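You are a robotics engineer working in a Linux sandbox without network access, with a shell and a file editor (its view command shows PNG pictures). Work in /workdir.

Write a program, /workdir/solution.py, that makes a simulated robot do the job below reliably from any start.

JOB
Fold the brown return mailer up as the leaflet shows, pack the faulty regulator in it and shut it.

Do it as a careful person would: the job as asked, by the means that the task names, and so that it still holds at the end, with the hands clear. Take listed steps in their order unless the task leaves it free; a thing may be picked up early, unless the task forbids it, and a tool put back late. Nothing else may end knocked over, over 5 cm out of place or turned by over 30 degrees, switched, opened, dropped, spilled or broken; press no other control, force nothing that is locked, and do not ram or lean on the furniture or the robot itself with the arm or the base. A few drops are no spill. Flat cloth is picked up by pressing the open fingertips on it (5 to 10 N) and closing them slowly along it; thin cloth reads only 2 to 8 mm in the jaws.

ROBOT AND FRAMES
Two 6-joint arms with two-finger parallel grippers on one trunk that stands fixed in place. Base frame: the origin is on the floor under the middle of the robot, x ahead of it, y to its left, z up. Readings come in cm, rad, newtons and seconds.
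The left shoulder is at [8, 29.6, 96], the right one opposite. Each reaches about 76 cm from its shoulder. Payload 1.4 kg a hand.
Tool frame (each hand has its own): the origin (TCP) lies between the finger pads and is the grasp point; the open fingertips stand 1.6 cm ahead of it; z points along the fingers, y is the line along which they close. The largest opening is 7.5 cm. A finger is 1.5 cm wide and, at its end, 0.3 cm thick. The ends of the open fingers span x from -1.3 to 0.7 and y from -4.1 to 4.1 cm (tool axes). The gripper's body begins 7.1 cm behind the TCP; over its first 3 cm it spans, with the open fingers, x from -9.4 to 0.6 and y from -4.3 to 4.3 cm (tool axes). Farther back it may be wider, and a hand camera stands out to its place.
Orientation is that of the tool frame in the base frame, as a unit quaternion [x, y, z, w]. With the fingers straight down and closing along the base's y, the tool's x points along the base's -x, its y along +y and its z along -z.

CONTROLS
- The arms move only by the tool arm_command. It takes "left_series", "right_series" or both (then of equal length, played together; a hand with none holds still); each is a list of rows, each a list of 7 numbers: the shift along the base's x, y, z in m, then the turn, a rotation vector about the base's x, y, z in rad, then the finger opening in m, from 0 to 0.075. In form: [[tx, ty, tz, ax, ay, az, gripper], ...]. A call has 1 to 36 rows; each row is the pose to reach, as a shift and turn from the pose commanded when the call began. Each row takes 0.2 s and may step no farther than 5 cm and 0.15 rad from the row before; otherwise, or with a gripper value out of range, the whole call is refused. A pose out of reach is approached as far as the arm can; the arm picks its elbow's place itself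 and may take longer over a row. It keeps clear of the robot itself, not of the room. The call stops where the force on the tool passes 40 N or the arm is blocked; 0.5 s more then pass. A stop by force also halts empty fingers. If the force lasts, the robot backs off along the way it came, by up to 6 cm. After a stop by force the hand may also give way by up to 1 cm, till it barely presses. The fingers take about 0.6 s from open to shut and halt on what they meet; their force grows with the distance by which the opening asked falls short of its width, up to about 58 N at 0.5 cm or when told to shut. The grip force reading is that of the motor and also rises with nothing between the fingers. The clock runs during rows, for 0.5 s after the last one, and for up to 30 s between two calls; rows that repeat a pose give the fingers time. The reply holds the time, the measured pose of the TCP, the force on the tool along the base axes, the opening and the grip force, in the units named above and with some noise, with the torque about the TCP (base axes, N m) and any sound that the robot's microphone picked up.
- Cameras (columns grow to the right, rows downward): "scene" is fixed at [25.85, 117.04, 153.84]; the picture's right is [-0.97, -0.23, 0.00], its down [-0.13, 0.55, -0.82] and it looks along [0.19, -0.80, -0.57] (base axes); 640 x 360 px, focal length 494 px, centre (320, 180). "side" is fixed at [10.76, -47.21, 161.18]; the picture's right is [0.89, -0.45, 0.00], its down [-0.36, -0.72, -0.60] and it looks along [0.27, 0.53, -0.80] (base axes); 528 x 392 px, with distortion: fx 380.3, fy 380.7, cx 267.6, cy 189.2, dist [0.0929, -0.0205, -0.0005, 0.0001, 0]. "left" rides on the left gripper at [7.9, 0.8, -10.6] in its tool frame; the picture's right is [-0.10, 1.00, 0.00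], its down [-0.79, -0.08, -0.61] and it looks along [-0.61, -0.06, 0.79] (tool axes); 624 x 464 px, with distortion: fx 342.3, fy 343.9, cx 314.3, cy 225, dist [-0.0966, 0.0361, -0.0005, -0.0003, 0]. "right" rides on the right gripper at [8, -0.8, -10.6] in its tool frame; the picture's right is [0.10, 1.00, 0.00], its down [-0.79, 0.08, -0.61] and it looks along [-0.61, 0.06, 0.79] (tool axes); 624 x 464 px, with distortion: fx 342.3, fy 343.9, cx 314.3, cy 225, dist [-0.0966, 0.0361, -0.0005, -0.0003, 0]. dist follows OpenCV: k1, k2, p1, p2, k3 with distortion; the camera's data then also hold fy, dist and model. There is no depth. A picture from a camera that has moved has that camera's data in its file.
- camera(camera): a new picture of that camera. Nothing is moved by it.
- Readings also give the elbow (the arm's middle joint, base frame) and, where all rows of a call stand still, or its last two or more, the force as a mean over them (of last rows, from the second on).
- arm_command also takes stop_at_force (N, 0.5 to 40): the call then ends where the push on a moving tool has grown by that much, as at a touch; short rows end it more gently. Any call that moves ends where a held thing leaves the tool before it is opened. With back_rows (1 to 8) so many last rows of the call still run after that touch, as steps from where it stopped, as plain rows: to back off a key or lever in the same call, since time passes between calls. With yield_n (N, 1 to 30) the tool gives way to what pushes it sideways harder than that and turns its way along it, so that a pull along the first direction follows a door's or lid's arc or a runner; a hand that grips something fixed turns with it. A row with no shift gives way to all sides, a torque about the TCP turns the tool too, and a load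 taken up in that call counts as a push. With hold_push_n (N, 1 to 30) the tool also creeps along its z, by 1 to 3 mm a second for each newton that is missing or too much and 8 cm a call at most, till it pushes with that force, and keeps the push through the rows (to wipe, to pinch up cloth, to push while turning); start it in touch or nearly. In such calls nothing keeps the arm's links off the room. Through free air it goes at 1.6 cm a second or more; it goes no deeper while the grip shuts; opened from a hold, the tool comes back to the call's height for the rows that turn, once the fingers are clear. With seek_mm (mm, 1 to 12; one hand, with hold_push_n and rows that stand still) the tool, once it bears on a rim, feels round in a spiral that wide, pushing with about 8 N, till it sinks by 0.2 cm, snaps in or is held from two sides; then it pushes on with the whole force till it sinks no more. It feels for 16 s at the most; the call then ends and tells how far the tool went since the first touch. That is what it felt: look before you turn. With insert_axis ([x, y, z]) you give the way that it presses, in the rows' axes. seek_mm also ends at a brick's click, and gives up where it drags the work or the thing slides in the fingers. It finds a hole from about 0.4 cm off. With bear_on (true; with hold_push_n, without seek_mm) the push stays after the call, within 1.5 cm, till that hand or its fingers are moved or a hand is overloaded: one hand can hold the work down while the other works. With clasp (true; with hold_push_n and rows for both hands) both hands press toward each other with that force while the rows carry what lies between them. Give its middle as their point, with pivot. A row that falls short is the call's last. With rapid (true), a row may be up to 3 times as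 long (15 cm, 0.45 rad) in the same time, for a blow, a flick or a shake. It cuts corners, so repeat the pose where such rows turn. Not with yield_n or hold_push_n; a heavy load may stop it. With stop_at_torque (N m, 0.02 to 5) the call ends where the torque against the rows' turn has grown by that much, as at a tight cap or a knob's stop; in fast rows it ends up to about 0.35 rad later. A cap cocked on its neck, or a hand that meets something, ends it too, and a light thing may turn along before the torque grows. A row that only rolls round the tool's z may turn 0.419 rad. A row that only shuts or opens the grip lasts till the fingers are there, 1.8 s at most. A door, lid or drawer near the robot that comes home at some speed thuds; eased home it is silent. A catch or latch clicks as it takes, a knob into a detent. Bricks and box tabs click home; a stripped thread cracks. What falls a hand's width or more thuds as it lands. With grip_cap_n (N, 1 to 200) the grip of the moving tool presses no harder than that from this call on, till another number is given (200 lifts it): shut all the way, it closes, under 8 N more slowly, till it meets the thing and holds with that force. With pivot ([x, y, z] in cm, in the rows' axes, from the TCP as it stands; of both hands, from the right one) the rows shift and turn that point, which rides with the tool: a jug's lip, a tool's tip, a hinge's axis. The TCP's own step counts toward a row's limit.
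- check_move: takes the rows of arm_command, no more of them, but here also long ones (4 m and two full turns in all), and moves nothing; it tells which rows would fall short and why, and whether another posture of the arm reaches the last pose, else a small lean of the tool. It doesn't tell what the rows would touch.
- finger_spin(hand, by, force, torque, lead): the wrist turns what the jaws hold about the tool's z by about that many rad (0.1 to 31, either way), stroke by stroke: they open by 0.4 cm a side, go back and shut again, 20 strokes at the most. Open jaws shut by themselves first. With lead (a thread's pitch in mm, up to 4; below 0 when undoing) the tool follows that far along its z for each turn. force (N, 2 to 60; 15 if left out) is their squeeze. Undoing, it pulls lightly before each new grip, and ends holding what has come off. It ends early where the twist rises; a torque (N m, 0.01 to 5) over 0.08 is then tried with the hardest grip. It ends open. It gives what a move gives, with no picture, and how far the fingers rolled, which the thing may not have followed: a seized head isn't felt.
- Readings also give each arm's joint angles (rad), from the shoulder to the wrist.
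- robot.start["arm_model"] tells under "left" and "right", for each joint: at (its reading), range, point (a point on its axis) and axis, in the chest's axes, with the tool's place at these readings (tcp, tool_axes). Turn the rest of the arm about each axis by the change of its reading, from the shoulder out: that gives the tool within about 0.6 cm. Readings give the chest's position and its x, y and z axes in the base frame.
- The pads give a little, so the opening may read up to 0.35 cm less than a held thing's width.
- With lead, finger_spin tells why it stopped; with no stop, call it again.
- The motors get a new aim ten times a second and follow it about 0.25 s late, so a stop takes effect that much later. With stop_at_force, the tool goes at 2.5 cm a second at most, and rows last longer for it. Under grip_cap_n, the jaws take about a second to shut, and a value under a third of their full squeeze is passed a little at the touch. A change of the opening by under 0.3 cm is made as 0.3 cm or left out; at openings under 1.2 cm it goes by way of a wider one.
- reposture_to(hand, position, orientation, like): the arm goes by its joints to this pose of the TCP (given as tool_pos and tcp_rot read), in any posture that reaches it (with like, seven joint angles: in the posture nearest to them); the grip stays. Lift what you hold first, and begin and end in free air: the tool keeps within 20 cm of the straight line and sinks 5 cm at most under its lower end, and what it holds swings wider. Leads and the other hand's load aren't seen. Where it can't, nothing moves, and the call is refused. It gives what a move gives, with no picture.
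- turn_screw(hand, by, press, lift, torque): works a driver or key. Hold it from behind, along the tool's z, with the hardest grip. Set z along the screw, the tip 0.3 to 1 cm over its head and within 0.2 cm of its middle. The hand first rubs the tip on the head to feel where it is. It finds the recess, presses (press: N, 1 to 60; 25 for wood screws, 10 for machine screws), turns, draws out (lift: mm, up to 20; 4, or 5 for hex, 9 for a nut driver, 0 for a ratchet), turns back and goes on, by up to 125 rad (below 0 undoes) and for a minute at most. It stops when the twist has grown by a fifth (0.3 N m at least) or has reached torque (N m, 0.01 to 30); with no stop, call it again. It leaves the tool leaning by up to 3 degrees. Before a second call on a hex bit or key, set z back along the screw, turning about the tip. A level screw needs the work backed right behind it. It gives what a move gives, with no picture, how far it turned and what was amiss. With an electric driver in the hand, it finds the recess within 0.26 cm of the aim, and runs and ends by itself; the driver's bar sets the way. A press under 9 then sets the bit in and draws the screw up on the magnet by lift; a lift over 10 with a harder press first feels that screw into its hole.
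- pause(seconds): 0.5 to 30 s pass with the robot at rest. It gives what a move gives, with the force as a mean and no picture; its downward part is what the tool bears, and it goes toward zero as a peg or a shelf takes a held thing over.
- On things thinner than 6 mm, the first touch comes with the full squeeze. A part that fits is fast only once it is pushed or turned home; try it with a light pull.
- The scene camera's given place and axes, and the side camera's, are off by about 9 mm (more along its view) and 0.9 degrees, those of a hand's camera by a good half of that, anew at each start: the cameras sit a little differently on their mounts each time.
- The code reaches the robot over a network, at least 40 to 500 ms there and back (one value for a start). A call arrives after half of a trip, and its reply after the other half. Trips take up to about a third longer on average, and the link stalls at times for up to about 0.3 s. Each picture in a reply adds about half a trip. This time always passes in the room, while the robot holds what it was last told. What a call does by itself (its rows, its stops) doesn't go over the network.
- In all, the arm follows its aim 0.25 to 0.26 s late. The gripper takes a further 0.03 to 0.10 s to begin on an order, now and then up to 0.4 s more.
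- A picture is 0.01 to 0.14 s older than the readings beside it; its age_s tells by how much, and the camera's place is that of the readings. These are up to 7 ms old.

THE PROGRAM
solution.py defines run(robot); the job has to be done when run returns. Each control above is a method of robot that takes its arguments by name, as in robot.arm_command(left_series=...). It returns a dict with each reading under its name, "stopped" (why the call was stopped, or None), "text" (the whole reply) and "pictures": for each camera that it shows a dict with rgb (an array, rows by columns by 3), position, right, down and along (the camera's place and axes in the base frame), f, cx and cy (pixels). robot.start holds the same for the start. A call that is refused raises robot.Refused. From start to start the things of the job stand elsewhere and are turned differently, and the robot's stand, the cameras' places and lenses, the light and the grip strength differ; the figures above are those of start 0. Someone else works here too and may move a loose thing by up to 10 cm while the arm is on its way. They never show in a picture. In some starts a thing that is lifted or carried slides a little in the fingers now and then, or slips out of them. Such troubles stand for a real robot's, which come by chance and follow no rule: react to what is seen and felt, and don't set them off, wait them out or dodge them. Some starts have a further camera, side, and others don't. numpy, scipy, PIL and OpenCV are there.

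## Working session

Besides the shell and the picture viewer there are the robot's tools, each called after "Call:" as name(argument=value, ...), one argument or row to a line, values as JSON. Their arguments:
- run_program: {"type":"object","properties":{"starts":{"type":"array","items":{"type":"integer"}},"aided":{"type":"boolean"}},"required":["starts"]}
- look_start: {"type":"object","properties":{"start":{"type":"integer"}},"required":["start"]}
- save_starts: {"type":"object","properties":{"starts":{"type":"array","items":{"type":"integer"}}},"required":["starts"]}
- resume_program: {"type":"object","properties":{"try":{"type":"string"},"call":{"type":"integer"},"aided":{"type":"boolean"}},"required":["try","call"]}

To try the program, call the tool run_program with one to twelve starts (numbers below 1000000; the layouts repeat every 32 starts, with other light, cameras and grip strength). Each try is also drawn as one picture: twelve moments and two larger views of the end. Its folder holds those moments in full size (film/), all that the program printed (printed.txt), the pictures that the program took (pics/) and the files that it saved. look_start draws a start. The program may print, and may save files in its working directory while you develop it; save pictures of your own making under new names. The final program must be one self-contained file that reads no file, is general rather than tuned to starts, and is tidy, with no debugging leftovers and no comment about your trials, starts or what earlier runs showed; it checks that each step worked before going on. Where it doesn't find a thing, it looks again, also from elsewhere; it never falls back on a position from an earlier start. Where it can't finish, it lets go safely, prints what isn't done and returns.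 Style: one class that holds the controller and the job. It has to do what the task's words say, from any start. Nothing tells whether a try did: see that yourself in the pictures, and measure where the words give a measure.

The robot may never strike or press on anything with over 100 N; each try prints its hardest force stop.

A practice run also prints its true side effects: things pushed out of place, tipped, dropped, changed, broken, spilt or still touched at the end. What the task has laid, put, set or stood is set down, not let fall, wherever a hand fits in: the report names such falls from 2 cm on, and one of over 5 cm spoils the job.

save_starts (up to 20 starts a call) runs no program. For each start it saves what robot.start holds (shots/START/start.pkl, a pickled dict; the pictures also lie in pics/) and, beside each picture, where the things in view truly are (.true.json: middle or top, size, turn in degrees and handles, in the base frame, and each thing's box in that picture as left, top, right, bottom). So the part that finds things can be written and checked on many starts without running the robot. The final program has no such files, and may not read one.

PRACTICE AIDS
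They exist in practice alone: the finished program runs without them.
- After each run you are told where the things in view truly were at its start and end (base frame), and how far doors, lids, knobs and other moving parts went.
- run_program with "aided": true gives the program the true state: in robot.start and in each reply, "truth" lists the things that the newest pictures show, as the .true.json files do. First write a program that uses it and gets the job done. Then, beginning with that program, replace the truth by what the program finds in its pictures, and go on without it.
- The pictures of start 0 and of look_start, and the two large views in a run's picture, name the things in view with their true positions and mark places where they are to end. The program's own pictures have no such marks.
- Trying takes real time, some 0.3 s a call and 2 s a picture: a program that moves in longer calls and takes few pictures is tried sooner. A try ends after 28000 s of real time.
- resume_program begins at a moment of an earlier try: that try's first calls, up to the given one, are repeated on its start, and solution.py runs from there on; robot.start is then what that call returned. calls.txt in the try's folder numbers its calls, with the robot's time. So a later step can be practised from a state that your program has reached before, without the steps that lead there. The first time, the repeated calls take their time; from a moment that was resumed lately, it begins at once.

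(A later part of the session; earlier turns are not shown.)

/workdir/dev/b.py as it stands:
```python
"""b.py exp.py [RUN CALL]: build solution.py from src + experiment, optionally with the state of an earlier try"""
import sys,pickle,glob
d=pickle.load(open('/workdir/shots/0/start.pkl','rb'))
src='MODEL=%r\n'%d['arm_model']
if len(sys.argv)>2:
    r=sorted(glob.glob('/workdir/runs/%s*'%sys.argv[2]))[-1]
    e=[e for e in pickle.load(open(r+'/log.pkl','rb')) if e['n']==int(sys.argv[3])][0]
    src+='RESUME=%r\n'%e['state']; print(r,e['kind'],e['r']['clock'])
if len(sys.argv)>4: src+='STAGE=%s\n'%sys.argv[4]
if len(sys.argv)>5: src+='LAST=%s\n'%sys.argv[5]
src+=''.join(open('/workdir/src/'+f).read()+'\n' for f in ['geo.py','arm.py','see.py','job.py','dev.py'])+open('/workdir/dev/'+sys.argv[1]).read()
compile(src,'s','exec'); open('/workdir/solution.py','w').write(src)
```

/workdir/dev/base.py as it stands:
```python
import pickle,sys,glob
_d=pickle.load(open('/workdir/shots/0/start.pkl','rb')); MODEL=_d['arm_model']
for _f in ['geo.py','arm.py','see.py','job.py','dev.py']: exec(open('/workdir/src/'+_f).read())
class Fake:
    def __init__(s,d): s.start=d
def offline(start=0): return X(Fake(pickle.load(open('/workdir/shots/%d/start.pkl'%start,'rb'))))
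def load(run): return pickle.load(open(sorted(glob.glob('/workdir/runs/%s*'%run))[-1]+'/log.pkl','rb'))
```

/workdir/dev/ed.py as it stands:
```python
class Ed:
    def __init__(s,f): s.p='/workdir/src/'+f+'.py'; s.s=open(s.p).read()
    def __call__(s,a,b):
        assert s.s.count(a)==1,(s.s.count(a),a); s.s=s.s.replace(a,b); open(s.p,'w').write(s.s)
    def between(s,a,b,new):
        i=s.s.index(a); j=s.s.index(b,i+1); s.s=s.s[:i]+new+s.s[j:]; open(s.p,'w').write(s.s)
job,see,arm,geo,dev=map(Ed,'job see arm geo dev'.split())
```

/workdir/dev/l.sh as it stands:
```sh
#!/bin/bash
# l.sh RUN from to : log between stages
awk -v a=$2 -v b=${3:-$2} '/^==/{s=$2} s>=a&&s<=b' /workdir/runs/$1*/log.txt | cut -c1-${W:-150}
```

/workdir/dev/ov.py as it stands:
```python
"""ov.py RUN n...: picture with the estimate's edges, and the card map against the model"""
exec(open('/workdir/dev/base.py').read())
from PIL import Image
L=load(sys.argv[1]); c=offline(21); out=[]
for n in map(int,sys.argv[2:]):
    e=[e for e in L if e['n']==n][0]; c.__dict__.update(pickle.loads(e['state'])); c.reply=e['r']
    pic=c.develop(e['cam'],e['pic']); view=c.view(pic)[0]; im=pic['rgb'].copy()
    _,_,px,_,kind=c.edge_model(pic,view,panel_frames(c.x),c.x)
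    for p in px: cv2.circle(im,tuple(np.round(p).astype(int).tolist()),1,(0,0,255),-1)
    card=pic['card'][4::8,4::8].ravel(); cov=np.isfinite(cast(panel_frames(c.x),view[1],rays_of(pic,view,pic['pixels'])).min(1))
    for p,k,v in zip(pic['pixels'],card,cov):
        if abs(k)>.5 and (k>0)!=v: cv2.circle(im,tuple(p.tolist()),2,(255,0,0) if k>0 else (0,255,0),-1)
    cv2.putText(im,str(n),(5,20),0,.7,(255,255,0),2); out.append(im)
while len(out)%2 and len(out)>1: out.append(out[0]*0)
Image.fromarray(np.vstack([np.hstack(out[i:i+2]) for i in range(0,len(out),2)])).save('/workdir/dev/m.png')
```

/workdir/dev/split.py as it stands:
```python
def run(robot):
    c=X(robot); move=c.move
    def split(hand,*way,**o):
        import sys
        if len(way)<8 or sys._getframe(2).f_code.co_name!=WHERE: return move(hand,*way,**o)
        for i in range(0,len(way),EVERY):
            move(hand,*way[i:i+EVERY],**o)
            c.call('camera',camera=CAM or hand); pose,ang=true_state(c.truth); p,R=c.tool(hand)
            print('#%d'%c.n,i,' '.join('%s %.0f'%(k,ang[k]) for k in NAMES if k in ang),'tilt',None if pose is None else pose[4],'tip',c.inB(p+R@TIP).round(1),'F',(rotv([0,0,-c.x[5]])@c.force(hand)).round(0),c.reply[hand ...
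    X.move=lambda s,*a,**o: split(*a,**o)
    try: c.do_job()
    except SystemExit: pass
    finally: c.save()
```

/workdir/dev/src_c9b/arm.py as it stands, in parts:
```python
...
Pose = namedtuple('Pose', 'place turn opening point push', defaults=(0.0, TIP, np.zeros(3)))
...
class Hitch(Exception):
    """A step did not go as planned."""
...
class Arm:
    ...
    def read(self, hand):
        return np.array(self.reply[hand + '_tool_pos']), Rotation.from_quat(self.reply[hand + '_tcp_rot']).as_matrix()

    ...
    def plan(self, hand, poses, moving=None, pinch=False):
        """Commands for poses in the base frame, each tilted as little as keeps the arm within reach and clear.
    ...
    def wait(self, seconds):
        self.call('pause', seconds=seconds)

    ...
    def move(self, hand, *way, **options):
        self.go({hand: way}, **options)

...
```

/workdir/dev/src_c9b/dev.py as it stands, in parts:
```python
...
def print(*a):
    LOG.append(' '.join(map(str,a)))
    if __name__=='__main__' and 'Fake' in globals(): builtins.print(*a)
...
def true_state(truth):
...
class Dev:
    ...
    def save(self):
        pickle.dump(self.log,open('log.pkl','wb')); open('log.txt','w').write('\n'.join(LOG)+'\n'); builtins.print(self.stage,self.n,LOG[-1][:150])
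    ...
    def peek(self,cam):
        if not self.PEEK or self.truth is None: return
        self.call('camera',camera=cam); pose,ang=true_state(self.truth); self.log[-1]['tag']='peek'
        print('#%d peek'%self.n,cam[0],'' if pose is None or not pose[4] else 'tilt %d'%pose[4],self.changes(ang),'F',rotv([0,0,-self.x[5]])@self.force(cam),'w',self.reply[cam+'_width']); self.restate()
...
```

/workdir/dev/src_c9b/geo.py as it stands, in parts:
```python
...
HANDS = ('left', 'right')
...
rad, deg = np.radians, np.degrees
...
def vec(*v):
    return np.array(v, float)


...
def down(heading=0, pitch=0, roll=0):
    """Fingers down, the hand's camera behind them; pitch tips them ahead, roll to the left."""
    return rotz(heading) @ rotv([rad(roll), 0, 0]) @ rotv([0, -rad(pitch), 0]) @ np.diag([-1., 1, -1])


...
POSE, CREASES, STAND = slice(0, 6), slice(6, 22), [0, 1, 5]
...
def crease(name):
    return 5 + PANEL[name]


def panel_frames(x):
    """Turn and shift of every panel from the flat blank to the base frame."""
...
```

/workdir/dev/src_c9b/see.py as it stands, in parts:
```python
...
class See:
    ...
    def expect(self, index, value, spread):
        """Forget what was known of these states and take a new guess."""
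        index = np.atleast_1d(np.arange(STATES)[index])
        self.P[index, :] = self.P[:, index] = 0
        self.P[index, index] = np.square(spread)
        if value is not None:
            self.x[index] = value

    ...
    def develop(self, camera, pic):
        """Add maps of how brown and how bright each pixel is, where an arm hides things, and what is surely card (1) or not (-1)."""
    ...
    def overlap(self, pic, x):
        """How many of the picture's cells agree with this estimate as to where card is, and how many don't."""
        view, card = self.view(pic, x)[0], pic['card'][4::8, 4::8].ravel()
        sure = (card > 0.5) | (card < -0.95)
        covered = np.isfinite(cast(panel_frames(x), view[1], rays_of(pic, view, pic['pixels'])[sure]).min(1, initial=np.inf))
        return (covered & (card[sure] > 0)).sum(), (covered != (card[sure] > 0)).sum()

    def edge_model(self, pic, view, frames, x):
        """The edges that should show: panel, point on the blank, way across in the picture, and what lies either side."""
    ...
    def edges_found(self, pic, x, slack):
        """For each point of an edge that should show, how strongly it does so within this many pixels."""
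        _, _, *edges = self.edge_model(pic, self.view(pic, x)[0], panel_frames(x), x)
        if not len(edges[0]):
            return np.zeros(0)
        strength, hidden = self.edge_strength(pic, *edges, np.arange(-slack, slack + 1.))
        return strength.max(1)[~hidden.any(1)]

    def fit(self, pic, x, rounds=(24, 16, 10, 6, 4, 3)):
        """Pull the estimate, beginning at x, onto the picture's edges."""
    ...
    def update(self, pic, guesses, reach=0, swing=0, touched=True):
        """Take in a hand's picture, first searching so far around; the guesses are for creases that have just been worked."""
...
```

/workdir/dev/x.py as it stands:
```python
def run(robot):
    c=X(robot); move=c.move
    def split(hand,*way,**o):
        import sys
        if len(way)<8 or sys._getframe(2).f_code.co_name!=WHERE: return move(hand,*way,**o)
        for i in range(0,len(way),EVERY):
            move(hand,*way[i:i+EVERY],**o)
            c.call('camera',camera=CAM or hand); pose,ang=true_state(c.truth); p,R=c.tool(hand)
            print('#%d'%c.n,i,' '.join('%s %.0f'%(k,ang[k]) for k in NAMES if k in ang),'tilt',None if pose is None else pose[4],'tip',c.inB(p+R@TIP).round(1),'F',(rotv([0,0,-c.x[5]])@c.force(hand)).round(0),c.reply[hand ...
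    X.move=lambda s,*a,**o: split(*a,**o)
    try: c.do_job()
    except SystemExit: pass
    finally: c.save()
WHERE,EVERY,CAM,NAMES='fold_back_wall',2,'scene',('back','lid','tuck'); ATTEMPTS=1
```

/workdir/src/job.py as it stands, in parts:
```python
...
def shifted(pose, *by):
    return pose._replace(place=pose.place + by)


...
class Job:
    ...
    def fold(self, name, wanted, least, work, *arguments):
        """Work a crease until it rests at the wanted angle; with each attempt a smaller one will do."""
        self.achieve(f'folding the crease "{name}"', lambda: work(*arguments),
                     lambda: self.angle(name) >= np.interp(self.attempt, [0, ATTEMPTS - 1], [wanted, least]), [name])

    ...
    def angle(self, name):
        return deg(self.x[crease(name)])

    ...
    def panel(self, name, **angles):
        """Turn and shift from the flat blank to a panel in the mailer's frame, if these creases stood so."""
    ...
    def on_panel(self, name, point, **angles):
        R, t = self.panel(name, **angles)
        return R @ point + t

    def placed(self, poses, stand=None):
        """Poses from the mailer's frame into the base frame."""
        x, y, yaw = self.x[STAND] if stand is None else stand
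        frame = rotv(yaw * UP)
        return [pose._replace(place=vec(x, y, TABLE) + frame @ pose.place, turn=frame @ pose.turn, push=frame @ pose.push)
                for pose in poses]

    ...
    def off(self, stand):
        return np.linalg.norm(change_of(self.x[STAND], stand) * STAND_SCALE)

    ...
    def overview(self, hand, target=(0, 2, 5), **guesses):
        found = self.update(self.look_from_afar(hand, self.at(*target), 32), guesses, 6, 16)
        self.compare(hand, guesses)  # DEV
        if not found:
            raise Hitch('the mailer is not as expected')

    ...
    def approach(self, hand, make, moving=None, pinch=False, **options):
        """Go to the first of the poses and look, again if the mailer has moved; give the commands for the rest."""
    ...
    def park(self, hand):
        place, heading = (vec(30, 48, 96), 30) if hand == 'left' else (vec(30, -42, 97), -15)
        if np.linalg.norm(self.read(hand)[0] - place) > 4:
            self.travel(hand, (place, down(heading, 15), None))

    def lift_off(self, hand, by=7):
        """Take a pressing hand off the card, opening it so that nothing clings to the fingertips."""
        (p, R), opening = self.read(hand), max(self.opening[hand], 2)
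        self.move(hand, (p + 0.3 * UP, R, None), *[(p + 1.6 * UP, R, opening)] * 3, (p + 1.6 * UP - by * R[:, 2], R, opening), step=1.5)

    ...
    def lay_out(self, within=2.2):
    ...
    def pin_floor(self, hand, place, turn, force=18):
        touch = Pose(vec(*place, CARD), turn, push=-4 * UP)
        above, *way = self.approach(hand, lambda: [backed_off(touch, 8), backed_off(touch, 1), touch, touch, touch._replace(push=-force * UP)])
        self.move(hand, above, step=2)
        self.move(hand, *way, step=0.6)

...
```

```bash
cd /workdir; (cat dev/split.py; echo "WHERE,EVERY,CAM,NAMES='fold_back_wall',4,'scene',('back','lid','tuck'); ATTEMPTS=1") > dev/x.py; python3 dev/b.py x.py 067_start2 89 5 5; dev/l.sh 067_start0 9 10; dev/l.sh 067_start0 13 13;  dev/l.sh 067_start9 14 14; dev/l.sh 067_start8 4 4; dev/l.sh 067_start4 16 16
```

```text
/workdir/runs/067_start2 pic 186.9
== 9 folding the crease "frontearL" 112
#114 l (41.0 21.2 -83) err(-2.2 1.5 3.1) front 55 | front=58 1159/42 85%167 s7 
#117 r (41.4 21.3 -83) err(-1.8 1.6 2.6)  |  669/97 90%171 s3 
   pinch 0.23
#121 l (41.6 21.1 -84) err(-1.8 1.2 3.3) front 89 |  840/8 85%212 s6 f0.33
#123 l (41.5 21.1 -84) err(-1.9 1.2 3.0)  |  547/6 89%345 s7 
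#126 peek l  frontearL 167 F [-2.16  3.44 -1.9 ] w 0.0
#128 l (41.6 21.3 -84) err(-1.8 1.4 3.2) frontearL 100 | frontearL=98 1000/15 91%359 s5 
== 10 folding the crease "backearL" 128
#130 l (44.3 22.0 -84) err(0.9 2.1 2.9)  |  881/93 47%196 s60 f0.17
#132 l (42.6 21.9 -84) err(-0.8 2.0 3.3)  |  256/5 97%146 s38 f0.15
#134 l (42.7 21.8 -84) err(-0.7 1.9 3.1)  |  395/16 90%170 s2 
#137 peek l   F [ 0.17  0.69 -1.8 ] w 0.0
#139 l (41.9 21.4 -84) err(-1.5 1.5 3.5)  | back=77 backearL=-20 1214/12 97%200 s12 
   not yet folding the crease "backearL" [-20]
#141 l (44.3 22.2 -86) err(0.9 2.3 0.9)  |  923/89 56%182 s73 f0.18
#143 l (43.6 22.2 -84) err(0.2 2.3 3.2)  |  317/13 96%136 s15 
#146 peek l  back 70 backearL -15 F [-8.55  4.73  5.4 ] w 0.0
#148 l (43.6 22.2 -84) err(0.9 1.5 -0.9) back 90 wingL -9 backearL -2 | back!(90)=78 wingL!(-9)=1 backearL!(-2)=90 1031/194 32%188 s3 f0.21
Trouble while folding the crease "backearL": the mailer is not as expected
   at #148 <lambda>>fold_ear>look
#151 r (42.9 22.3 -78) err(-1.1 1.1 1.2) front 55 | front=55 wingL!(-9)=0 1254/65 64%302 s28 
#154 l (42.7 22.5 -77) err(-1.3 1.3 2.5)  | wingL!(-9)=0 backearL=0 969/5 80%389 s11 f0.53
#157 r (42.7 22.5 -77) err(-1.3 1.3 2.3)  | wingL!(-9)=0 666/94 82%166 s2 
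   pinch 0.21
#161 l (40.8 21.0 -81) err(-1.4 1.2 2.9) front 89 back 85 |  612/42 77%281 s19 f0.35
#163 l (40.4 21.6 -82) err(-1.8 1.8 2.7)  | wingL!(-9)=-0 688/30 86%176 s15 
#166 peek l  back 74 backearL 145 F [-1.13 -2.16  0.9 ] w 0.0
#168 l (40.6 21.1 -81) err(-1.6 1.3 3.3) backearL 86 | back=75 wingL!(-9)=-1 backearL=87 1086/12 84%284 s6 
== 13 packing the regulator 233
#236 r (41.5 11.8 -83) err(-1.2 1.4 2.6)  | front=90 1134/85 88%209 s10 
#239 r (41.5 11.7 -83) err(-1.2 1.3 2.7)  | wingL!(-9)=-2 767/38 86%378 s9 f0.60
#243 reg [  49.74   -9.67 -148.45] [1.31 2.15] ([49.6, -11.9, 76.0], -152.0, 0)
   label [49.8  -9.65 -2.62] [49.74 -9.67 -2.59]
   plan right None tilt 4 margin 0.99 gap -0.3 7 9
   grip 5.06
  #248 ['stopped in row 14 (right hand): the held thing left the tool; the commanded pose is now the measured one']
Trouble while packing the regulator: stopped in row 14 (right hand): the held thing left the tool; the commanded pose is now the measured one
   at #248 pack>move>go
#253 l (41.7 11.8 -83) err(-1.0 1.4 2.8)  | wingL!(-9)=-2 685/57 86%362 s5 f0.59
#256 r (41.5 11.7 -83) err(-1.2 1.3 2.7)  | wingL!(-9)=-2 772/20 86%379 s4 f0.55
#260 reg [46.17 -7.3  65.57] [1.33 2.14] ([46.3, -9.5, 76.0], -118.0, 0)
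   label [46.27 -7.24  1.12] [46.17 -7.3   1.14]
   plan right None tilt 4 margin 0.99 gap -0.3 7 9
   grip 5.06
#266 peek r   F [ 3.71 -5.27 -1.  ] w 5.06
  #267 ['the right forearm leant on something, up to 4 N']
  #268 ['the right forearm leant on something, up to 4 N']
#272 reg [41.49 11.6  94.16] [1.37 2.17] ([42.4, 9.7, 75.9], -88.0, 0)
== 14 folding the crease "tuck" 265
#268 l (41.9 11.0 -85) err(-0.4 0.1 0.3) back 89 |  715/21 92%143 s4 
   pinch 0.21
#272 r (42.1 10.9 -86) err(-0.4 -0.0 -0.1)  |  651/15 89%271 s3 f0.49
#274 r (42.1 10.9 -85) err(-0.4 0.0 0.1)  |  0/0 58%44 s0 
   pinch 0.21
#279 peek r  tuck 113 F [ 0.39 -1.44  7.6 ] w 3.23
#281 r (42.3 11.1 -85) err(-0.2 0.2 0.0) tuck 66 | lid=2 tuck!(66)=12 520/25 81%250 s13 
   not yet folding the crease "tuck" [12]
#283 r (42.3 11.3 -84) err(-0.2 0.4 1.2)  | tuck!(66)=12 0/0 59%42 s3 
   pinch 0.0
Trouble while folding the crease "tuck": the fingers did not take the card
   at #284 <lambda>>fold_tuck>check_pinch
#288 l (42.1 11.0 -85) err(-0.4 0.1 0.3)  | front=91 tuck!(66)=13 691/7 92%208 s10 
#291 l (42.0 11.1 -85) err(-0.5 0.2 0.4)  | tuck!(66)=40 607/13 81%320 s11 f0.59
#294 l (42.2 11.0 -85) err(-0.3 0.1 0.0)  | tuck!(66)=40 618/17 81%133 s1 
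   pinch 0.23
#298 r (42.2 10.8 -85) err(-0.4 -0.1 0.2)  | tuck!(66)=40 617/67 65%266 s2 f0.37
#300 r (42.4 10.8 -85) err(-0.2 -0.1 0.2)  | tuck!(66)=40 61/8 67%73 s2 
   pinch 0.21
#307 peek r  tuck 128 F [-0.03  0.91  1.1 ] w 3.29
#309 r (42.3 11.1 -85) err(-0.3 0.2 -0.0) tuck 76 | lid=1 tuck=75 534/16 86%228 s7 
== 4 folding the crease "tuck" 61
  goal [48.5  15.    0.05] [46.   11.   -1.56] edge 38.5
#63 l (50.2 14.9 8) err(0.7 -0.7 -2.1)  |  1385/27 95%139 s3 
#67 peek l  tuck 6 F [-2.79  4.01 14.8 ] w 4.2
#69 l (50.7 15.0 8) err(0.7 -0.5 -1.9)  | tuck=6 1265/2 96%96 s4 
   not yet folding the crease "tuck" [6]
  goal [48.5  15.    0.05] [46.   11.   -1.56] edge 38.5
#71 l (50.8 14.9 8) err(0.8 -0.6 -1.8)  |  1510/17 95%132 s1 
#75 peek l  tuck 57 F [-2.06  6.95 15.  ] w 4.3
#77 l (50.8 14.7 8) err(0.9 -0.4 -1.4) tuck 28 | tuck=26 1312/5 91%92 s1 
== 16 folding the crease "wingR" 238
#240 r (42.7 10.7 -87) err(0.5 -1.0 -2.0)  |  197/4 96%49 s1 
#243 peek r  wingR 154 F [ 2.92 -3.27  1.5 ] w 1.8
#246 r (42.8 11.1 -87) err(0.6 -0.6 -1.7)  | lid=-0 wingR=84 308/15 78%258 s11 f0.45
   not yet folding the crease "wingR" [84]
```

Call:
resume_program(
  try="067_start2",
  call=89,
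  aided=true,
)

```text
start 2: the program ran to its end; ended at 262 s after 32 calls; force stops 0; side effects: none; picture: runs/071_start2/film.png
truly, at the start (base frame, cm): brown return mailer middle [40.7, 15.7, 74.1], turned -67.0 degrees; faulty regulator middle [46.0, -15.9, 76.0], turned 87.0 degrees; brown return mailer inside top [41.1, 15.8, 74.3], turned -67.0 degrees; brown return mailer left front ear middle [28.7, 22.9, 74.1], turned to -0.0 degrees (shut 90.0, open 0.0); brown return mailer left outer wall middle [36.0, 26.7, 74.1], turned to -0.0 degrees (shut 90.0, open 0.0); brown return mailer front wall middle [33.1, 12.4, 74.1], turned to 0.0 degrees (shut 90.0, open 0.0); brown return mailer left wall top middle [34.8, 29.4, 74.1], turned to 0.0 degrees (shut 90.0, open 0.0); brown return mailer left inner wall middle [33.6, 32.1, 74.1], turned to 0.0 degrees (shut 90.0, open 0.0); brown return mailer left back ear middle [43.7, 29.4, 74.1], turned to 0.0 degrees (shut 90.0, open 0.0); brown return mailer back wall middle [48.4, 18.9, 74.1], turned to -0.0 degrees (shut 90.0, open 0.0); brown return mailer right front ear middle [37.8, 1.9, 74.1], turned to -0.0 degrees (shut 90.0, open 0.0); brown return mailer right outer wall middle [45.5, 4.6, 74.1], turned to -0.0 degrees (shut 90.0, open 0.0); brown return mailer left lid wing middle [51.9, 31.5, 74.1], turned to 0.0 degrees (shut 90.0, open 0.0); brown return mailer lid middle [55.8, 22.2, 74.1], turned to -0.0 degrees (shut 90.0, open 0.0); brown return mailer right wall top middle [46.7, 1.9, 74.1], turned to 0.0 degrees (shut 90.0, open 0.0); brown return mailer right back ear middle [52.8, 8.4, 74.1], turned to 0.0 degrees (shut 90.0, open 0.0)
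truly, at the end (base frame, cm): brown return mailer middle [41.9, 11.4, 74.1], turned 4.0 degrees; faulty regulator middle [46.0, -15.9, 76.0], turned 87.0 degrees; brown return mailer inside top [41.9, 11.8, 74.3], turned 4.0 degrees; brown return mailer tuck flap middle [40.8, 25.6, 89.9], turned to 24.5 degrees (shut 90.0, open 0.0); brown return mailer left lid wing middle [30.9, 22.5, 82.8], turned to 0.4 degrees (shut 90.0, open 0.0); brown return mailer lid middle [41.0, 23.3, 82.6], turned to 23.8 degrees (shut 90.0, open 0.0); brown return mailer right lid wing middle [51.1, 24.1, 82.8], turned to 0.3 degrees (shut 90.0, open 0.0); brown return mailer left back ear middle [29.9, 18.1, 75.8], turned to -1.3 degrees (shut 90.0, open 0.0); regulator tray middle [46.0, -16.3, 74.7], turned 87.0 degrees; brown return mailer back wall middle [41.3, 19.0, 75.9], turned to 41.4 degrees (shut 90.0, open 0.0); brown return mailer right back ear middle [52.8, 19.8, 75.8], turned to -1.3 degrees (shut 90.0, open 0.0); brown return mailer left outer wall middle [30.0, 10.5, 74.2], turned to 0.1 degrees (shut 90.0, open 0.0); brown return mailer left wall top middle [27.0, 10.2, 74.2], turned to 0.1 degrees (shut 90.0, open 0.0); brown return mailer left inner wall middle [24.1, 10.0, 74.2], turned to -0.0 degrees (shut 90.0, open 0.0)
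truly, parts that move: brown return mailer left front ear turns from 90 (shut) to 0 (open) degrees: -0 at the start, -0 to 0.2 on the way, 0.2 at the end; brown return mailer left outer wall turns from 90 (shut) to 0 (open) degrees: -0 at the start, -0 to 3.9 on the way, 0.1 at the end; brown return mailer front wall turns from 90 (shut) to 0 (open) degrees: 0 at the start, 0 to 28.7 on the way, 11.7 at the end; brown return mailer left wall top turns from 90 (shut) to 0 (open) degrees: 0 at the start, 0 to 0.1 on the way, 0.1 at the end; brown return mailer left inner wall turns from 90 (shut) to 0 (open) degrees: 0 at the start, 0 to 0 on the way, -0 at the end; brown return mailer left back ear turns from 90 (shut) to 0 (open) degrees: 0 at the start, -3.6 to 0.2 on the way, -1.3 at the end; brown return mailer back wall turns from 90 (shut) to 0 (open) degrees: -0 at the start, -0 to 80.5 on the way, 41.4 at the end; brown return mailer right front ear turns from 90 (shut) to 0 (open) degrees: -0 at the start, -0 to 0.3 on the way, 0.3 at the end
5 121 Not done: folding the crease "back", and all that comes after it.
```

```bash
cd /workdir; dev/l.sh 071 5 5 | head -32
```

```text
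== 5 folding the crease "back" 89
  goal [41.5  15.    0.05] [41.58 14.   -1.46] edge 24.5
#91 l (42.7 14.7 -0) err(1.1 -0.9 -1.0)  |  474/1 80%177 s6 
#93 r (42.5 14.8 -1) err(0.9 -0.8 -1.4)  |  671/6 93%186 s1 
#97 0 back 6 lid 6 tuck 32 tilt 0.0 tip [-3.  24.9  4.7] F [-1.  2. -2.] 0.0
#99 4 back 5 lid 52 tuck 25 tilt 0.0 tip [-3.  17.4  9.2] F [-1.  6.  7.] 0.0
#101 8 back 12 lid 34 tuck 25 tilt 8.0 tip [-3.  12.1  4.4] F [ 1.  7. -4.] 0.0
#103 12 back 19 lid 26 tuck 25 tilt 13.0 tip [-2.9 10.4  5.2] F [ 0. 14.  0.] 0.0
#105 16 back 25 lid 23 tuck 25 tilt 20.0 tip [-2.9  7.4  5.6] F [ 2.  8. -1.] 0.0
#107 20 back 27 lid 24 tilt 27.0 tip [-3.1  5.2  4.9] F [ 2.  7. -2.] 0.0
#109 24 back 39 lid 28 tilt 29.0 tip [-3.1  3.9  3.8] F [2. 9. 1.] 0.0
#111 28 back 66 lid 32 tilt 19.0 tip [-3.2  4.7  1.8] F [ 3. 19.  3.] 0.0
#113 32 back 80 lid 32 tuck 24 tilt 12.0 tip [-3.3  5.1  0.5] F [-1. 18.  6.] 0.0
#115 peek l tilt 12 front 13 back 80 lid 32 outerL 3 backearL -4 outerR 3 backearR -3 F [-0.4 14.8  3.8] w 0.0
#120 l (42.5 14.8 -1) err(0.6 3.4 -5.3) back 41 lid 24 outerL 0 outerR 0 | front!(12)=-1 back!(41)=89 lid!(24)=0 tuck=24 backearL!(-1)=-30 backearR!(-
Trouble while folding the crease "back": the mailer is not as expected
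   at #120 <lambda>>fold_back_wall>overview
Not done: folding the crease "back", and all that comes after it.
```

```bash
cd /workdir; python3 - <<'E'
exec(open('/workdir/dev/ed.py').read())
job.between('''    def fold_back_wall(self):''','''    def front_grip''','''    def behind_back_wall(self, a, radius=4.45, lean=55, force=0.0):
        """The shut fingers so far from the wall's crease, behind the wall or the lid that prolongs it."""
        R, t = self.panel('back', back=a)
        return Pose(R @ (-3, 5.645 + radius, -np.interp(a, [120, 170], [0.5, 0.2])) + t, down(0, 15, -lean), push=force * R[:, 2])

    def push_back_wall(self, poses, pinned, ending, seconds, **guesses):
        """With the floor pinned at this y, lead the left hand through the poses, resting before the last few."""
        worker, holder = HANDS
        self.approach(worker, poses, 'back')
        stand = self.x[STAND]
        self.pin_floor(holder, (-1, pinned), down(0, 20, 55))
        if self.off(stand) > 2:
            raise Hitch('the mailer has moved')
        way = self.plan(worker, self.placed(poses()), 'back')[1:]
        self.move(worker, *way[:-ending], step=1.5)
        self.wait(seconds)
        self.peek(worker)  # DEV
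        self.move(worker, *way[-ending:])
        self.expect(crease('back'), rad(guesses['back']), rad(5))
        self.lift_off(holder)
        self.park(holder)
        self.overview(worker, (0, 5, 8), **guesses)

    def raise_back_wall(self):
        """Lift the lid by its tuck and reach in under it, so that the wall's crease gives and not the lid's."""
        def poses():
            edge = self.on_panel('tuck', (-3, 26.6, 0))[1]
            way = [Pose(vec(-3, edge + ahead, height), down(0, 15, -45)) for ahead, height in ((3, 5), (1.2, 1.3), (-0.3, 0.5))]
            steps = [(9, 19.6, 45), (17, 19.3, 50), (25, 18.9, 58), (33, 18, 66), (33, 14.6, 68), (32, 11.3, 68), (31, 8.5, 68)]
            steps += [(a, np.interp(a, [30, 90], [8.5, 7]), np.interp(a, [40, 100], [68, 54]), 3) for a in np.arange(36, 112, 5)]
            steps += [(95, 7, 56), (80, 7, 60), (65, 7.5, 64), (50, 8, 66), (35, 10, 66)]
            return way + [self.behind_back_wall(*step) for step in steps]
        if self.angle('back') + self.angle('lid') < 10:
            self.lay_out(6)
        self.push_back_wall(poses, 0.5, 5, 8, back=60, lid=10, tuck=self.angle('tuck'))

    def fold_back_wall(self):
        """Swing wall and lid far over and keep them there, so that they spring back to upright."""
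        def poses():
            steps = [(a, np.interp(a, [60, 110], [7, 4.45]), np.interp(a, [40, 70, 110, 150], [65, 58, 50, 30]),
                      np.interp(a, [60, 115, 150], [0, 5, 10])) for a in np.arange(156, min(self.angle('back'), 90) - 12, -5)[::-1]]
            steps += [(a, 4.45, lean) for a, lean in ((148, 33), (138, 39), (125, 45), (110, 52), (95, 55), (80, 55))]
            way = [self.behind_back_wall(*step) for step in steps]
            return [shifted(way[0], 0, 5, 1), *way, Pose(vec(-3, 14, 6), down(0, 15, -55))]
        self.push_back_wall(poses, -4, 7, 25, back=89, lid=0, tuck=self.angle('tuck'), backearL=-30, backearR=-30)

''')
job("""            self.fold('back', 80, 70, self.fold_back_wall)
""","""            self.fold('back', 35, 28, self.raise_back_wall)
            self.fold('back', 80, 70, self.fold_back_wall)
""")
E
(cat dev/split.py; echo "WHERE,EVERY,CAM,NAMES='push_back_wall',4,'scene',('back','lid','tuck'); ATTEMPTS=2") > dev/x.py; python3 dev/b.py x.py 067_start2 89 5 6; python3 dev/ov.py 067_start0 130 132 141 148; cp dev/m.png dev/m1.png;  python3 dev/ov.py 067_start9 281 288 291 309
```

```text
/workdir/runs/067_start2 pic 186.9
```

Call:
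resume_program(
  try="067_start2",
  call=89,
  aided=true,
)

```text
start 2: the program ran to its end; ended at 300 s after 52 calls; force stops 0; side effects: none; picture: runs/072_start2/film.png
truly, at the start (base frame, cm): brown return mailer middle [40.7, 15.7, 74.1], turned -67.0 degrees; faulty regulator middle [46.0, -15.9, 76.0], turned 87.0 degrees; brown return mailer inside top [41.1, 15.8, 74.3], turned -67.0 degrees; brown return mailer left front ear middle [28.7, 22.9, 74.1], turned to -0.0 degrees (shut 90.0, open 0.0); brown return mailer left outer wall middle [36.0, 26.7, 74.1], turned to -0.0 degrees (shut 90.0, open 0.0); brown return mailer front wall middle [33.1, 12.4, 74.1], turned to 0.0 degrees (shut 90.0, open 0.0); brown return mailer left wall top middle [34.8, 29.4, 74.1], turned to 0.0 degrees (shut 90.0, open 0.0); brown return mailer left inner wall middle [33.6, 32.1, 74.1], turned to 0.0 degrees (shut 90.0, open 0.0); brown return mailer left back ear middle [43.7, 29.4, 74.1], turned to 0.0 degrees (shut 90.0, open 0.0); brown return mailer back wall middle [48.4, 18.9, 74.1], turned to -0.0 degrees (shut 90.0, open 0.0); brown return mailer right front ear middle [37.8, 1.9, 74.1], turned to -0.0 degrees (shut 90.0, open 0.0); brown return mailer right outer wall middle [45.5, 4.6, 74.1], turned to -0.0 degrees (shut 90.0, open 0.0); brown return mailer left lid wing middle [51.9, 31.5, 74.1], turned to 0.0 degrees (shut 90.0, open 0.0); brown return mailer lid middle [55.8, 22.2, 74.1], turned to -0.0 degrees (shut 90.0, open 0.0); brown return mailer right wall top middle [46.7, 1.9, 74.1], turned to 0.0 degrees (shut 90.0, open 0.0); brown return mailer right back ear middle [52.8, 8.4, 74.1], turned to 0.0 degrees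 (shut 90.0, open 0.0)
truly, at the end (base frame, cm): brown return mailer middle [41.8, 16.4, 74.1], turned 1.0 degrees; faulty regulator middle [46.0, -15.9, 76.0], turned 87.0 degrees; brown return mailer inside top [41.8, 16.8, 74.3], turned 1.0 degrees; brown return mailer tuck flap middle [41.8, 20.2, 92.5], turned to 18.9 degrees (shut 90.0, open 0.0); brown return mailer left lid wing middle [31.6, 21.2, 85.0], turned to 0.4 degrees (shut 90.0, open 0.0); brown return mailer lid middle [41.7, 21.4, 84.9], turned to -0.4 degrees (shut 90.0, open 0.0); brown return mailer right lid wing middle [51.9, 21.6, 85.0], turned to 0.3 degrees (shut 90.0, open 0.0); brown return mailer left back ear middle [30.7, 23.1, 76.8], turned to -34.8 degrees (shut 90.0, open 0.0); brown return mailer back wall middle [41.7, 21.9, 76.8], turned to 93.7 degrees (shut 90.0, open 0.0); brown return mailer left outer wall middle [29.8, 16.2, 74.2], turned to 0.1 degrees (shut 90.0, open 0.0); brown return mailer left wall top middle [26.8, 16.1, 74.2], turned to 0.0 degrees (shut 90.0, open 0.0); brown return mailer left inner wall middle [23.9, 16.1, 74.2], turned to -0.0 degrees (shut 90.0, open 0.0); brown return mailer right back ear middle [52.7, 23.5, 76.8], turned to -34.8 degrees (shut 90.0, open 0.0); brown return mailer left front ear middle [30.5, 8.0, 74.2], turned to 0.1 degrees (shut 90.0, open 0.0); brown return mailer front wall middle [42.0, 8.1, 74.2], turned to 0.2 degrees (shut 90.0, open 0.0); brown return mailer right outer wall middle [53.8, 16.6, 74.2], turned to 0.0 degrees (shut 90.0, open 0.0)
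truly, parts that move: brown return mailer left front ear turns from 90 (shut) to 0 (open) degrees: -0 at the start, -0 to 0.1 on the way, 0.1 at the end; brown return mailer left outer wall turns from 90 (shut) to 0 (open) degrees: -0 at the start, -0 to 0.1 on the way, 0.1 at the end; brown return mailer front wall turns from 90 (shut) to 0 (open) degrees: 0 at the start, 0 to 0.2 on the way, 0.2 at the end; brown return mailer left wall top turns from 90 (shut) to 0 (open) degrees: 0 at the start, 0 to 0.1 on the way, 0 at the end; brown return mailer left inner wall turns from 90 (shut) to 0 (open) degrees: 0 at the start, 0 to 0 on the way, -0 at the end; brown return mailer left back ear turns from 90 (shut) to 0 (open) degrees: 0 at the start, -62.4 to 0.3 on the way, -34.8 at the end; brown return mailer back wall turns from 90 (shut) to 0 (open) degrees: -0 at the start, -0 to 155.8 on the way, 93.7 at the end; brown return mailer right front ear turns from 90 (shut) to 0 (open) degrees: -0 at the start, -0 to 0.3 on the way, 0.3 at the end
6 141 #141 l (42.9 15.4 -1) err(1.1 -1.0 -1.9) back 94 lid -0 tuck 19 backearL -35 backearR -35 | back=92 lid=2 tuck=16 backearL=-30 backearR=-36 511/1 94%3
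```

```bash
cd /workdir; dev/l.sh 072 5 6 | head -42
```

```text
== 5 folding the crease "back" 89
  goal [41.5  15.    0.05] [41.58 14.   -1.46] edge 24.5
#91 l (42.7 14.8 -1) err(1.1 -0.8 -1.3)  |  538/0 82%189 s7 
#93 r (42.3 14.7 -1) err(0.7 -0.9 -2.0)  |  1199/11 98%171 s3 
#97 0 back 6 lid 6 tuck 34 tilt 0.0 tip [-3.  24.8  4.7] F [ 1.  4. -1.] 0.0
#99 4 back 12 lid 34 tuck 25 tilt 0.0 tip [-3.1 15.7  5.3] F [ 1.  4. -1.] 0.0
#101 8 back 33 lid 35 tuck 24 tilt 0.0 tip [-3.  11.9  5.2] F [-3.  2. -1.] 0.0
#103 12 back 58 lid 33 tuck 24 tilt 0.0 tip [-3.   9.2  6.9] F [-2.  2.  0.] 0.0
#105 16 back 81 lid 32 tuck 24 tilt 0.0 tip [-3.1  6.5  7.3] F [ 2.  5. -0.] 0.0
#107 20 back 101 lid 29 tuck 24 tilt 0.0 tip [-3.1  4.   7. ] F [ 0.  3. -0.] 0.0
#109 24 back 105 lid 28 tuck 24 tilt 0.0 tip [-3.1  3.6  6.8] F [1. 6. 1.] 0.0
#111 peek l  back 106 lid 27 F [1.13 2.93 0.5 ] w 0.0
#116 l (42.7 15.1 -1) err(1.0 -0.8 -1.6) back 58 lid 20 | back=57 lid=21 tuck=23 620/4 84%249 s10 f0.47
== 6 folding the crease "back" 116
#118 l (42.7 15.1 -1) err(1.0 -0.8 -1.5)  |  217/0 95%39 s0 
#120 r (42.6 15.2 -1) err(0.9 -0.7 -1.8)  |  733/4 96%183 s2 
#124 0 back 59 lid 20 tuck 24 tilt 0.0 tip [-3.   9.5  5.9] F [ 2.  3. -2.] 0.0
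#126 4 back 82 lid 20 tuck 24 tilt 0.0 tip [-3.   6.9  6. ] F [ 2.  3. -3.] 0.0
#128 8 back 105 lid 20 tuck 24 tilt 0.0 tip [-3.2  4.8  5.4] F [2. 3. 2.] 0.0
#130 12 back 124 lid 20 tuck 24 tilt 0.0 tip [-3.2  3.1  4.7] F [0. 2. 1.] 0.0
#132 16 back 140 lid 7 tuck 20 tilt 0.0 tip [-3.2  1.9  3.6] F [0. 5. 9.] 0.0
#134 20 back 152 lid -9 tuck 15 tilt 0.0 tip [-3.2  1.2  2.7] F [-0.  8. 16.] 0.0
#136 peek l  back 156 lid -13 tuck 15 backearL -62 backearR -62 F [-1.56  2.87  8.3 ] w 0.0
#141 l (42.9 15.4 -1) err(1.1 -1.0 -1.9) back 94 lid -0 tuck 19 backearL -35 backearR -35 | back=92 lid=2 tuck=16 backearL=-30 backearR=-36 511/1 94%3
```

View /workdir/dev/m1.png

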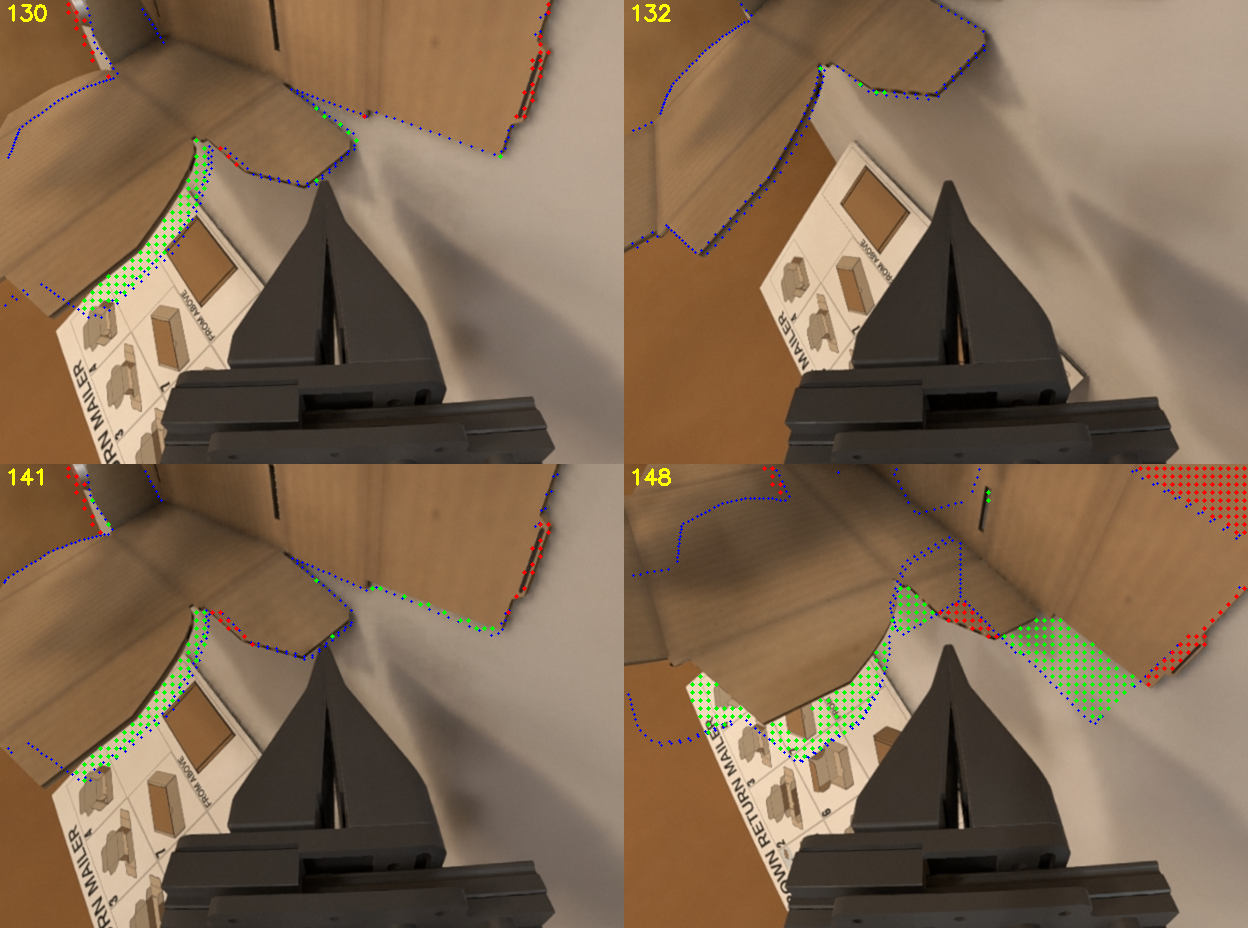

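View /workdir/dev/m.png

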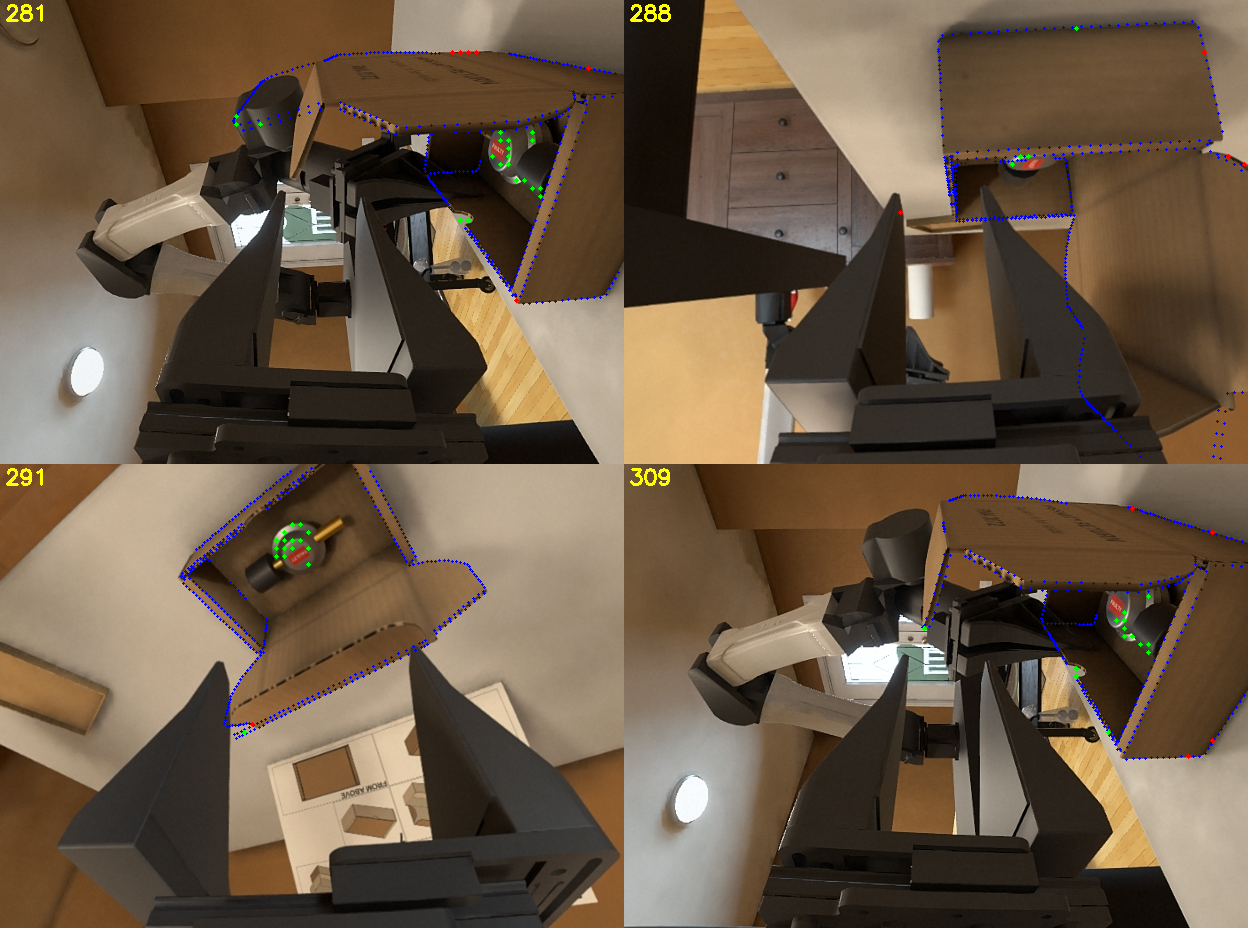

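```bash
cd /workdir; dev/l.sh 067_start0 8 8; cat dev/ov.py; cat > dev/tr.py <<'E'
"""tr.py RUN name from to: true and estimated angle at each picture"""
exec(open('/workdir/dev/base.py').read())
L=load(sys.argv[1]); k=sys.argv[2]
for e in L:
    if e['kind']=='pic' and int(sys.argv[3])<=e['n']<=int(sys.argv[4]):
        x=pickle.loads(e['state'])['x']; builtins.print(e['n'],true_state(e['truth'])[1].get(k),'%.0f'%deg(x[crease(k)]),end=' | ')
E
python3 dev/tr.py 067_start0 back 95 150; sed -n 1,222p src/geo.py | grep -n "def \|^[A-Z_, ]* = " | cut -c1-130
```

```text
== 8 folding the crease "backearR" 105
#107 r (40.6 21.4 -81) err(-1.5 1.8 2.5)  |  487/18 89%148 s3 
#110 peek r  back 74 backearR 152 F [ 0.73 -0.52  0.3 ] w 0.0
#112 r (40.6 21.1 -81) err(-1.5 1.5 2.4) backearR 90 | back=74 backearR=92 1195/14 91%286 s5 
"""ov.py RUN n...: picture with the estimate's edges, and the card map against the model"""
exec(open('/workdir/dev/base.py').read())
from PIL import Image
L=load(sys.argv[1]); c=offline(21); out=[]
for n in map(int,sys.argv[2:]):
    e=[e for e in L if e['n']==n][0]; c.__dict__.update(pickle.loads(e['state'])); c.reply=e['r']
    pic=c.develop(e['cam'],e['pic']); view=c.view(pic)[0]; im=pic['rgb'].copy()
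    _,_,px,_,kind=c.edge_model(pic,view,panel_frames(c.x),c.x)
    for p in px: cv2.circle(im,tuple(np.round(p).astype(int).tolist()),1,(0,0,255),-1)
    card=pic['card'][4::8,4::8].ravel(); cov=np.isfinite(cast(panel_frames(c.x),view[1],rays_of(pic,view,pic['pixels'])).min(1))
    for p,k,v in zip(pic['pixels'],card,cov):
        if abs(k)>.5 and (k>0)!=v: cv2.circle(im,tuple(p.tolist()),2,(255,0,0) if k>0 else (0,255,0),-1)
    cv2.putText(im,str(n),(5,20),0,.7,(255,255,0),2); out.append(im)
while len(out)%2 and len(out)>1: out.append(out[0]*0)
Image.fromarray(np.vstack([np.hstack(out[i:i+2]) for i in range(0,len(out),2)])).save('/workdir/dev/m.png')
98 82.6 83 | 100 82.6 83 | 103 82.6 83 | 105 82.6 83 | 107 82.6 83 | 110 73.9 83 | 112 73.9 74 | 114 None 73 | 117 74.8 74 | 121 75.3 76 | 123 75.3 75 | 126 75.3 75 | 128 75.3 76 | 130 75.3 76 | 132 75.3 76 | 134 75.3 76 | 137 75.3 76 | 139 75.3 77 | 141 75.3 79 | 143 75.3 78 | 146 69.8 78 | 148 90.5 78 | 9:HANDS = ('left', 'right')
10:TABLE = 74.0
11:CARD = 0.27
12:UP = np.array([0., 0., 1.])
16:def other_hand(hand):
20:def vec(*v):
24:def unit(v):
29:def rotv(v):
33:def logr(R):
37:def rotz(degrees):
41:def wrap(degrees):
45:def down(heading=0, pitch=0, roll=0):
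50:def build_panels():
77:PANELS = build_panels()
78:PANEL = {p[0]: i for i, p in enumerate(PANELS)}
79:PARENT = [PANEL.get(p[1]) for p in PANELS]
80:PIVOT = np.array([(*p[2], 0) for p in PANELS], float)
81:AXIS = np.cross([(*p[3], 0) for p in PANELS], UP)
82:CORNERS = [np.array(p[4], float) for p in PANELS]
85:def sides_of(corners):
93:def build_slabs():
102:def build_rim(step=0.4):
116:def build_chain():
124:SLABS, CHAIN = build_slabs(), build_chain()
125:RIM_PANEL, RIM_POINT, RIM_NORMAL, RIM_FOLD = build_rim()
129:POSE, CREASES, STAND = slice(0, 6), slice(6, 22), [0, 1, 5]
130:OFFSET = {'left': slice(22, 28), 'right': slice(40, 46)}
131:PLAY = {'left': slice(28, 34), 'right': slice(46, 52)}
132:MOUNT = {'left': slice(34, 40), 'right': slice(52, 58)}
133:STATES = 58
136:def crease(name):
140:def panel_frames(x):
150:def carry(frames, panel, points, shift=True):
154:def cast(frames, origin, rays):
167:def distance_to_panels(frames, points, moving=None):
178:def project(pic, view, points):
192:def rays_of(pic, view, pixels):
193:    K = np.array([[pic['f'], 0, pic['cx']], [0, pic.get('fy', pic['f']), pic['cy']], [0, 0, 1]])
198:def given_view(pic):
203:def build_inland():
211:INLAND = build_inland()
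214:def inland(points):
219:def stood(stands, points):
```

```bash
cd /workdir; cat > dev/re.py <<'E'
"""re.py RUN n [guess=..]: replay one look with the tracks it tries"""
exec(open('/workdir/dev/base.py').read())
from PIL import Image
L=load(sys.argv[1]); c=offline(21); n=int(sys.argv[2]); g={a.split('=')[0]:float(a.split('=')[1]) for a in sys.argv[3:]}
i=[k for k,e in enumerate(L) if e['n']==n][0]; e=L[i]; c.__dict__.update(pickle.loads(L[i-1]['state'])); c.reply=e['r']
pic=c.develop(e['cam'],e['pic']); out=[]
def draw(x):
    view=c.view(pic,x)[0]; im=pic['rgb'].copy(); _,_,px,_,kind=c.edge_model(pic,view,panel_frames(x),x)
    for p in px: cv2.circle(im,tuple(np.round(p).astype(int).tolist()),1,(0,0,255),-1)
    out.append(im)
draw(c.x); fit=c.fit
def f(*a,**k):
    x,I=fit(*a,**k); draw(x); ed=c.edges_found(pic,x,2)
    builtins.print('fit',x[STAND]*(1,1,57.3),'from',a[1][STAND]*(1,1,57.3),c.overlap(pic,x),'%.2f'%(ed>.3).mean(),len(ed),{k:round(deg(x[crease(k)])) for k in g}); return x,I
c.fit=f
builtins.print(c.update(pic,g),true_state(e['truth']))
out=out[:4]
while len(out)%2: out.append(out[0]*0)
Image.fromarray(np.vstack([np.hstack(out[i:i+2]) for i in range(0,len(out),2)])).save('/workdir/dev/m.png')
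E
mv dev/re.py dev/replay.py; python3 dev/replay.py 067_start0 130
```

```text
fit [ 42.4   22.21 -83.64] from [ 41.65  21.34 -83.9 ] (np.int64(706), np.int64(220)) 0.42 177 {}
fit [ 43.28  21.84 -85.55] from [ 46.15  21.34 -79.9 ] (np.int64(886), np.int64(54)) 0.61 180 {}
fit [ 44.29  22.02 -84.2 ] from [ 46.15  21.34 -79.9 ] (np.int64(880), np.int64(94)) 0.46 196 {}
True (array([ 43.4 ,  19.9 ,  74.1 , -87.14,   0.  ]), {'front': 89.1, 'backearL': -19.8, 'frontearR': 93.7, 'topL': -0.2, 'innerL': 0.2, 'wingL': 0.2, 'outerL': 0.1, 'outerR': 0.5, 'backearR': 89.9, 'back': 75.3, 'frontearL': 99.6, 'topR': -0.0, 'innerR': -0.0})
```

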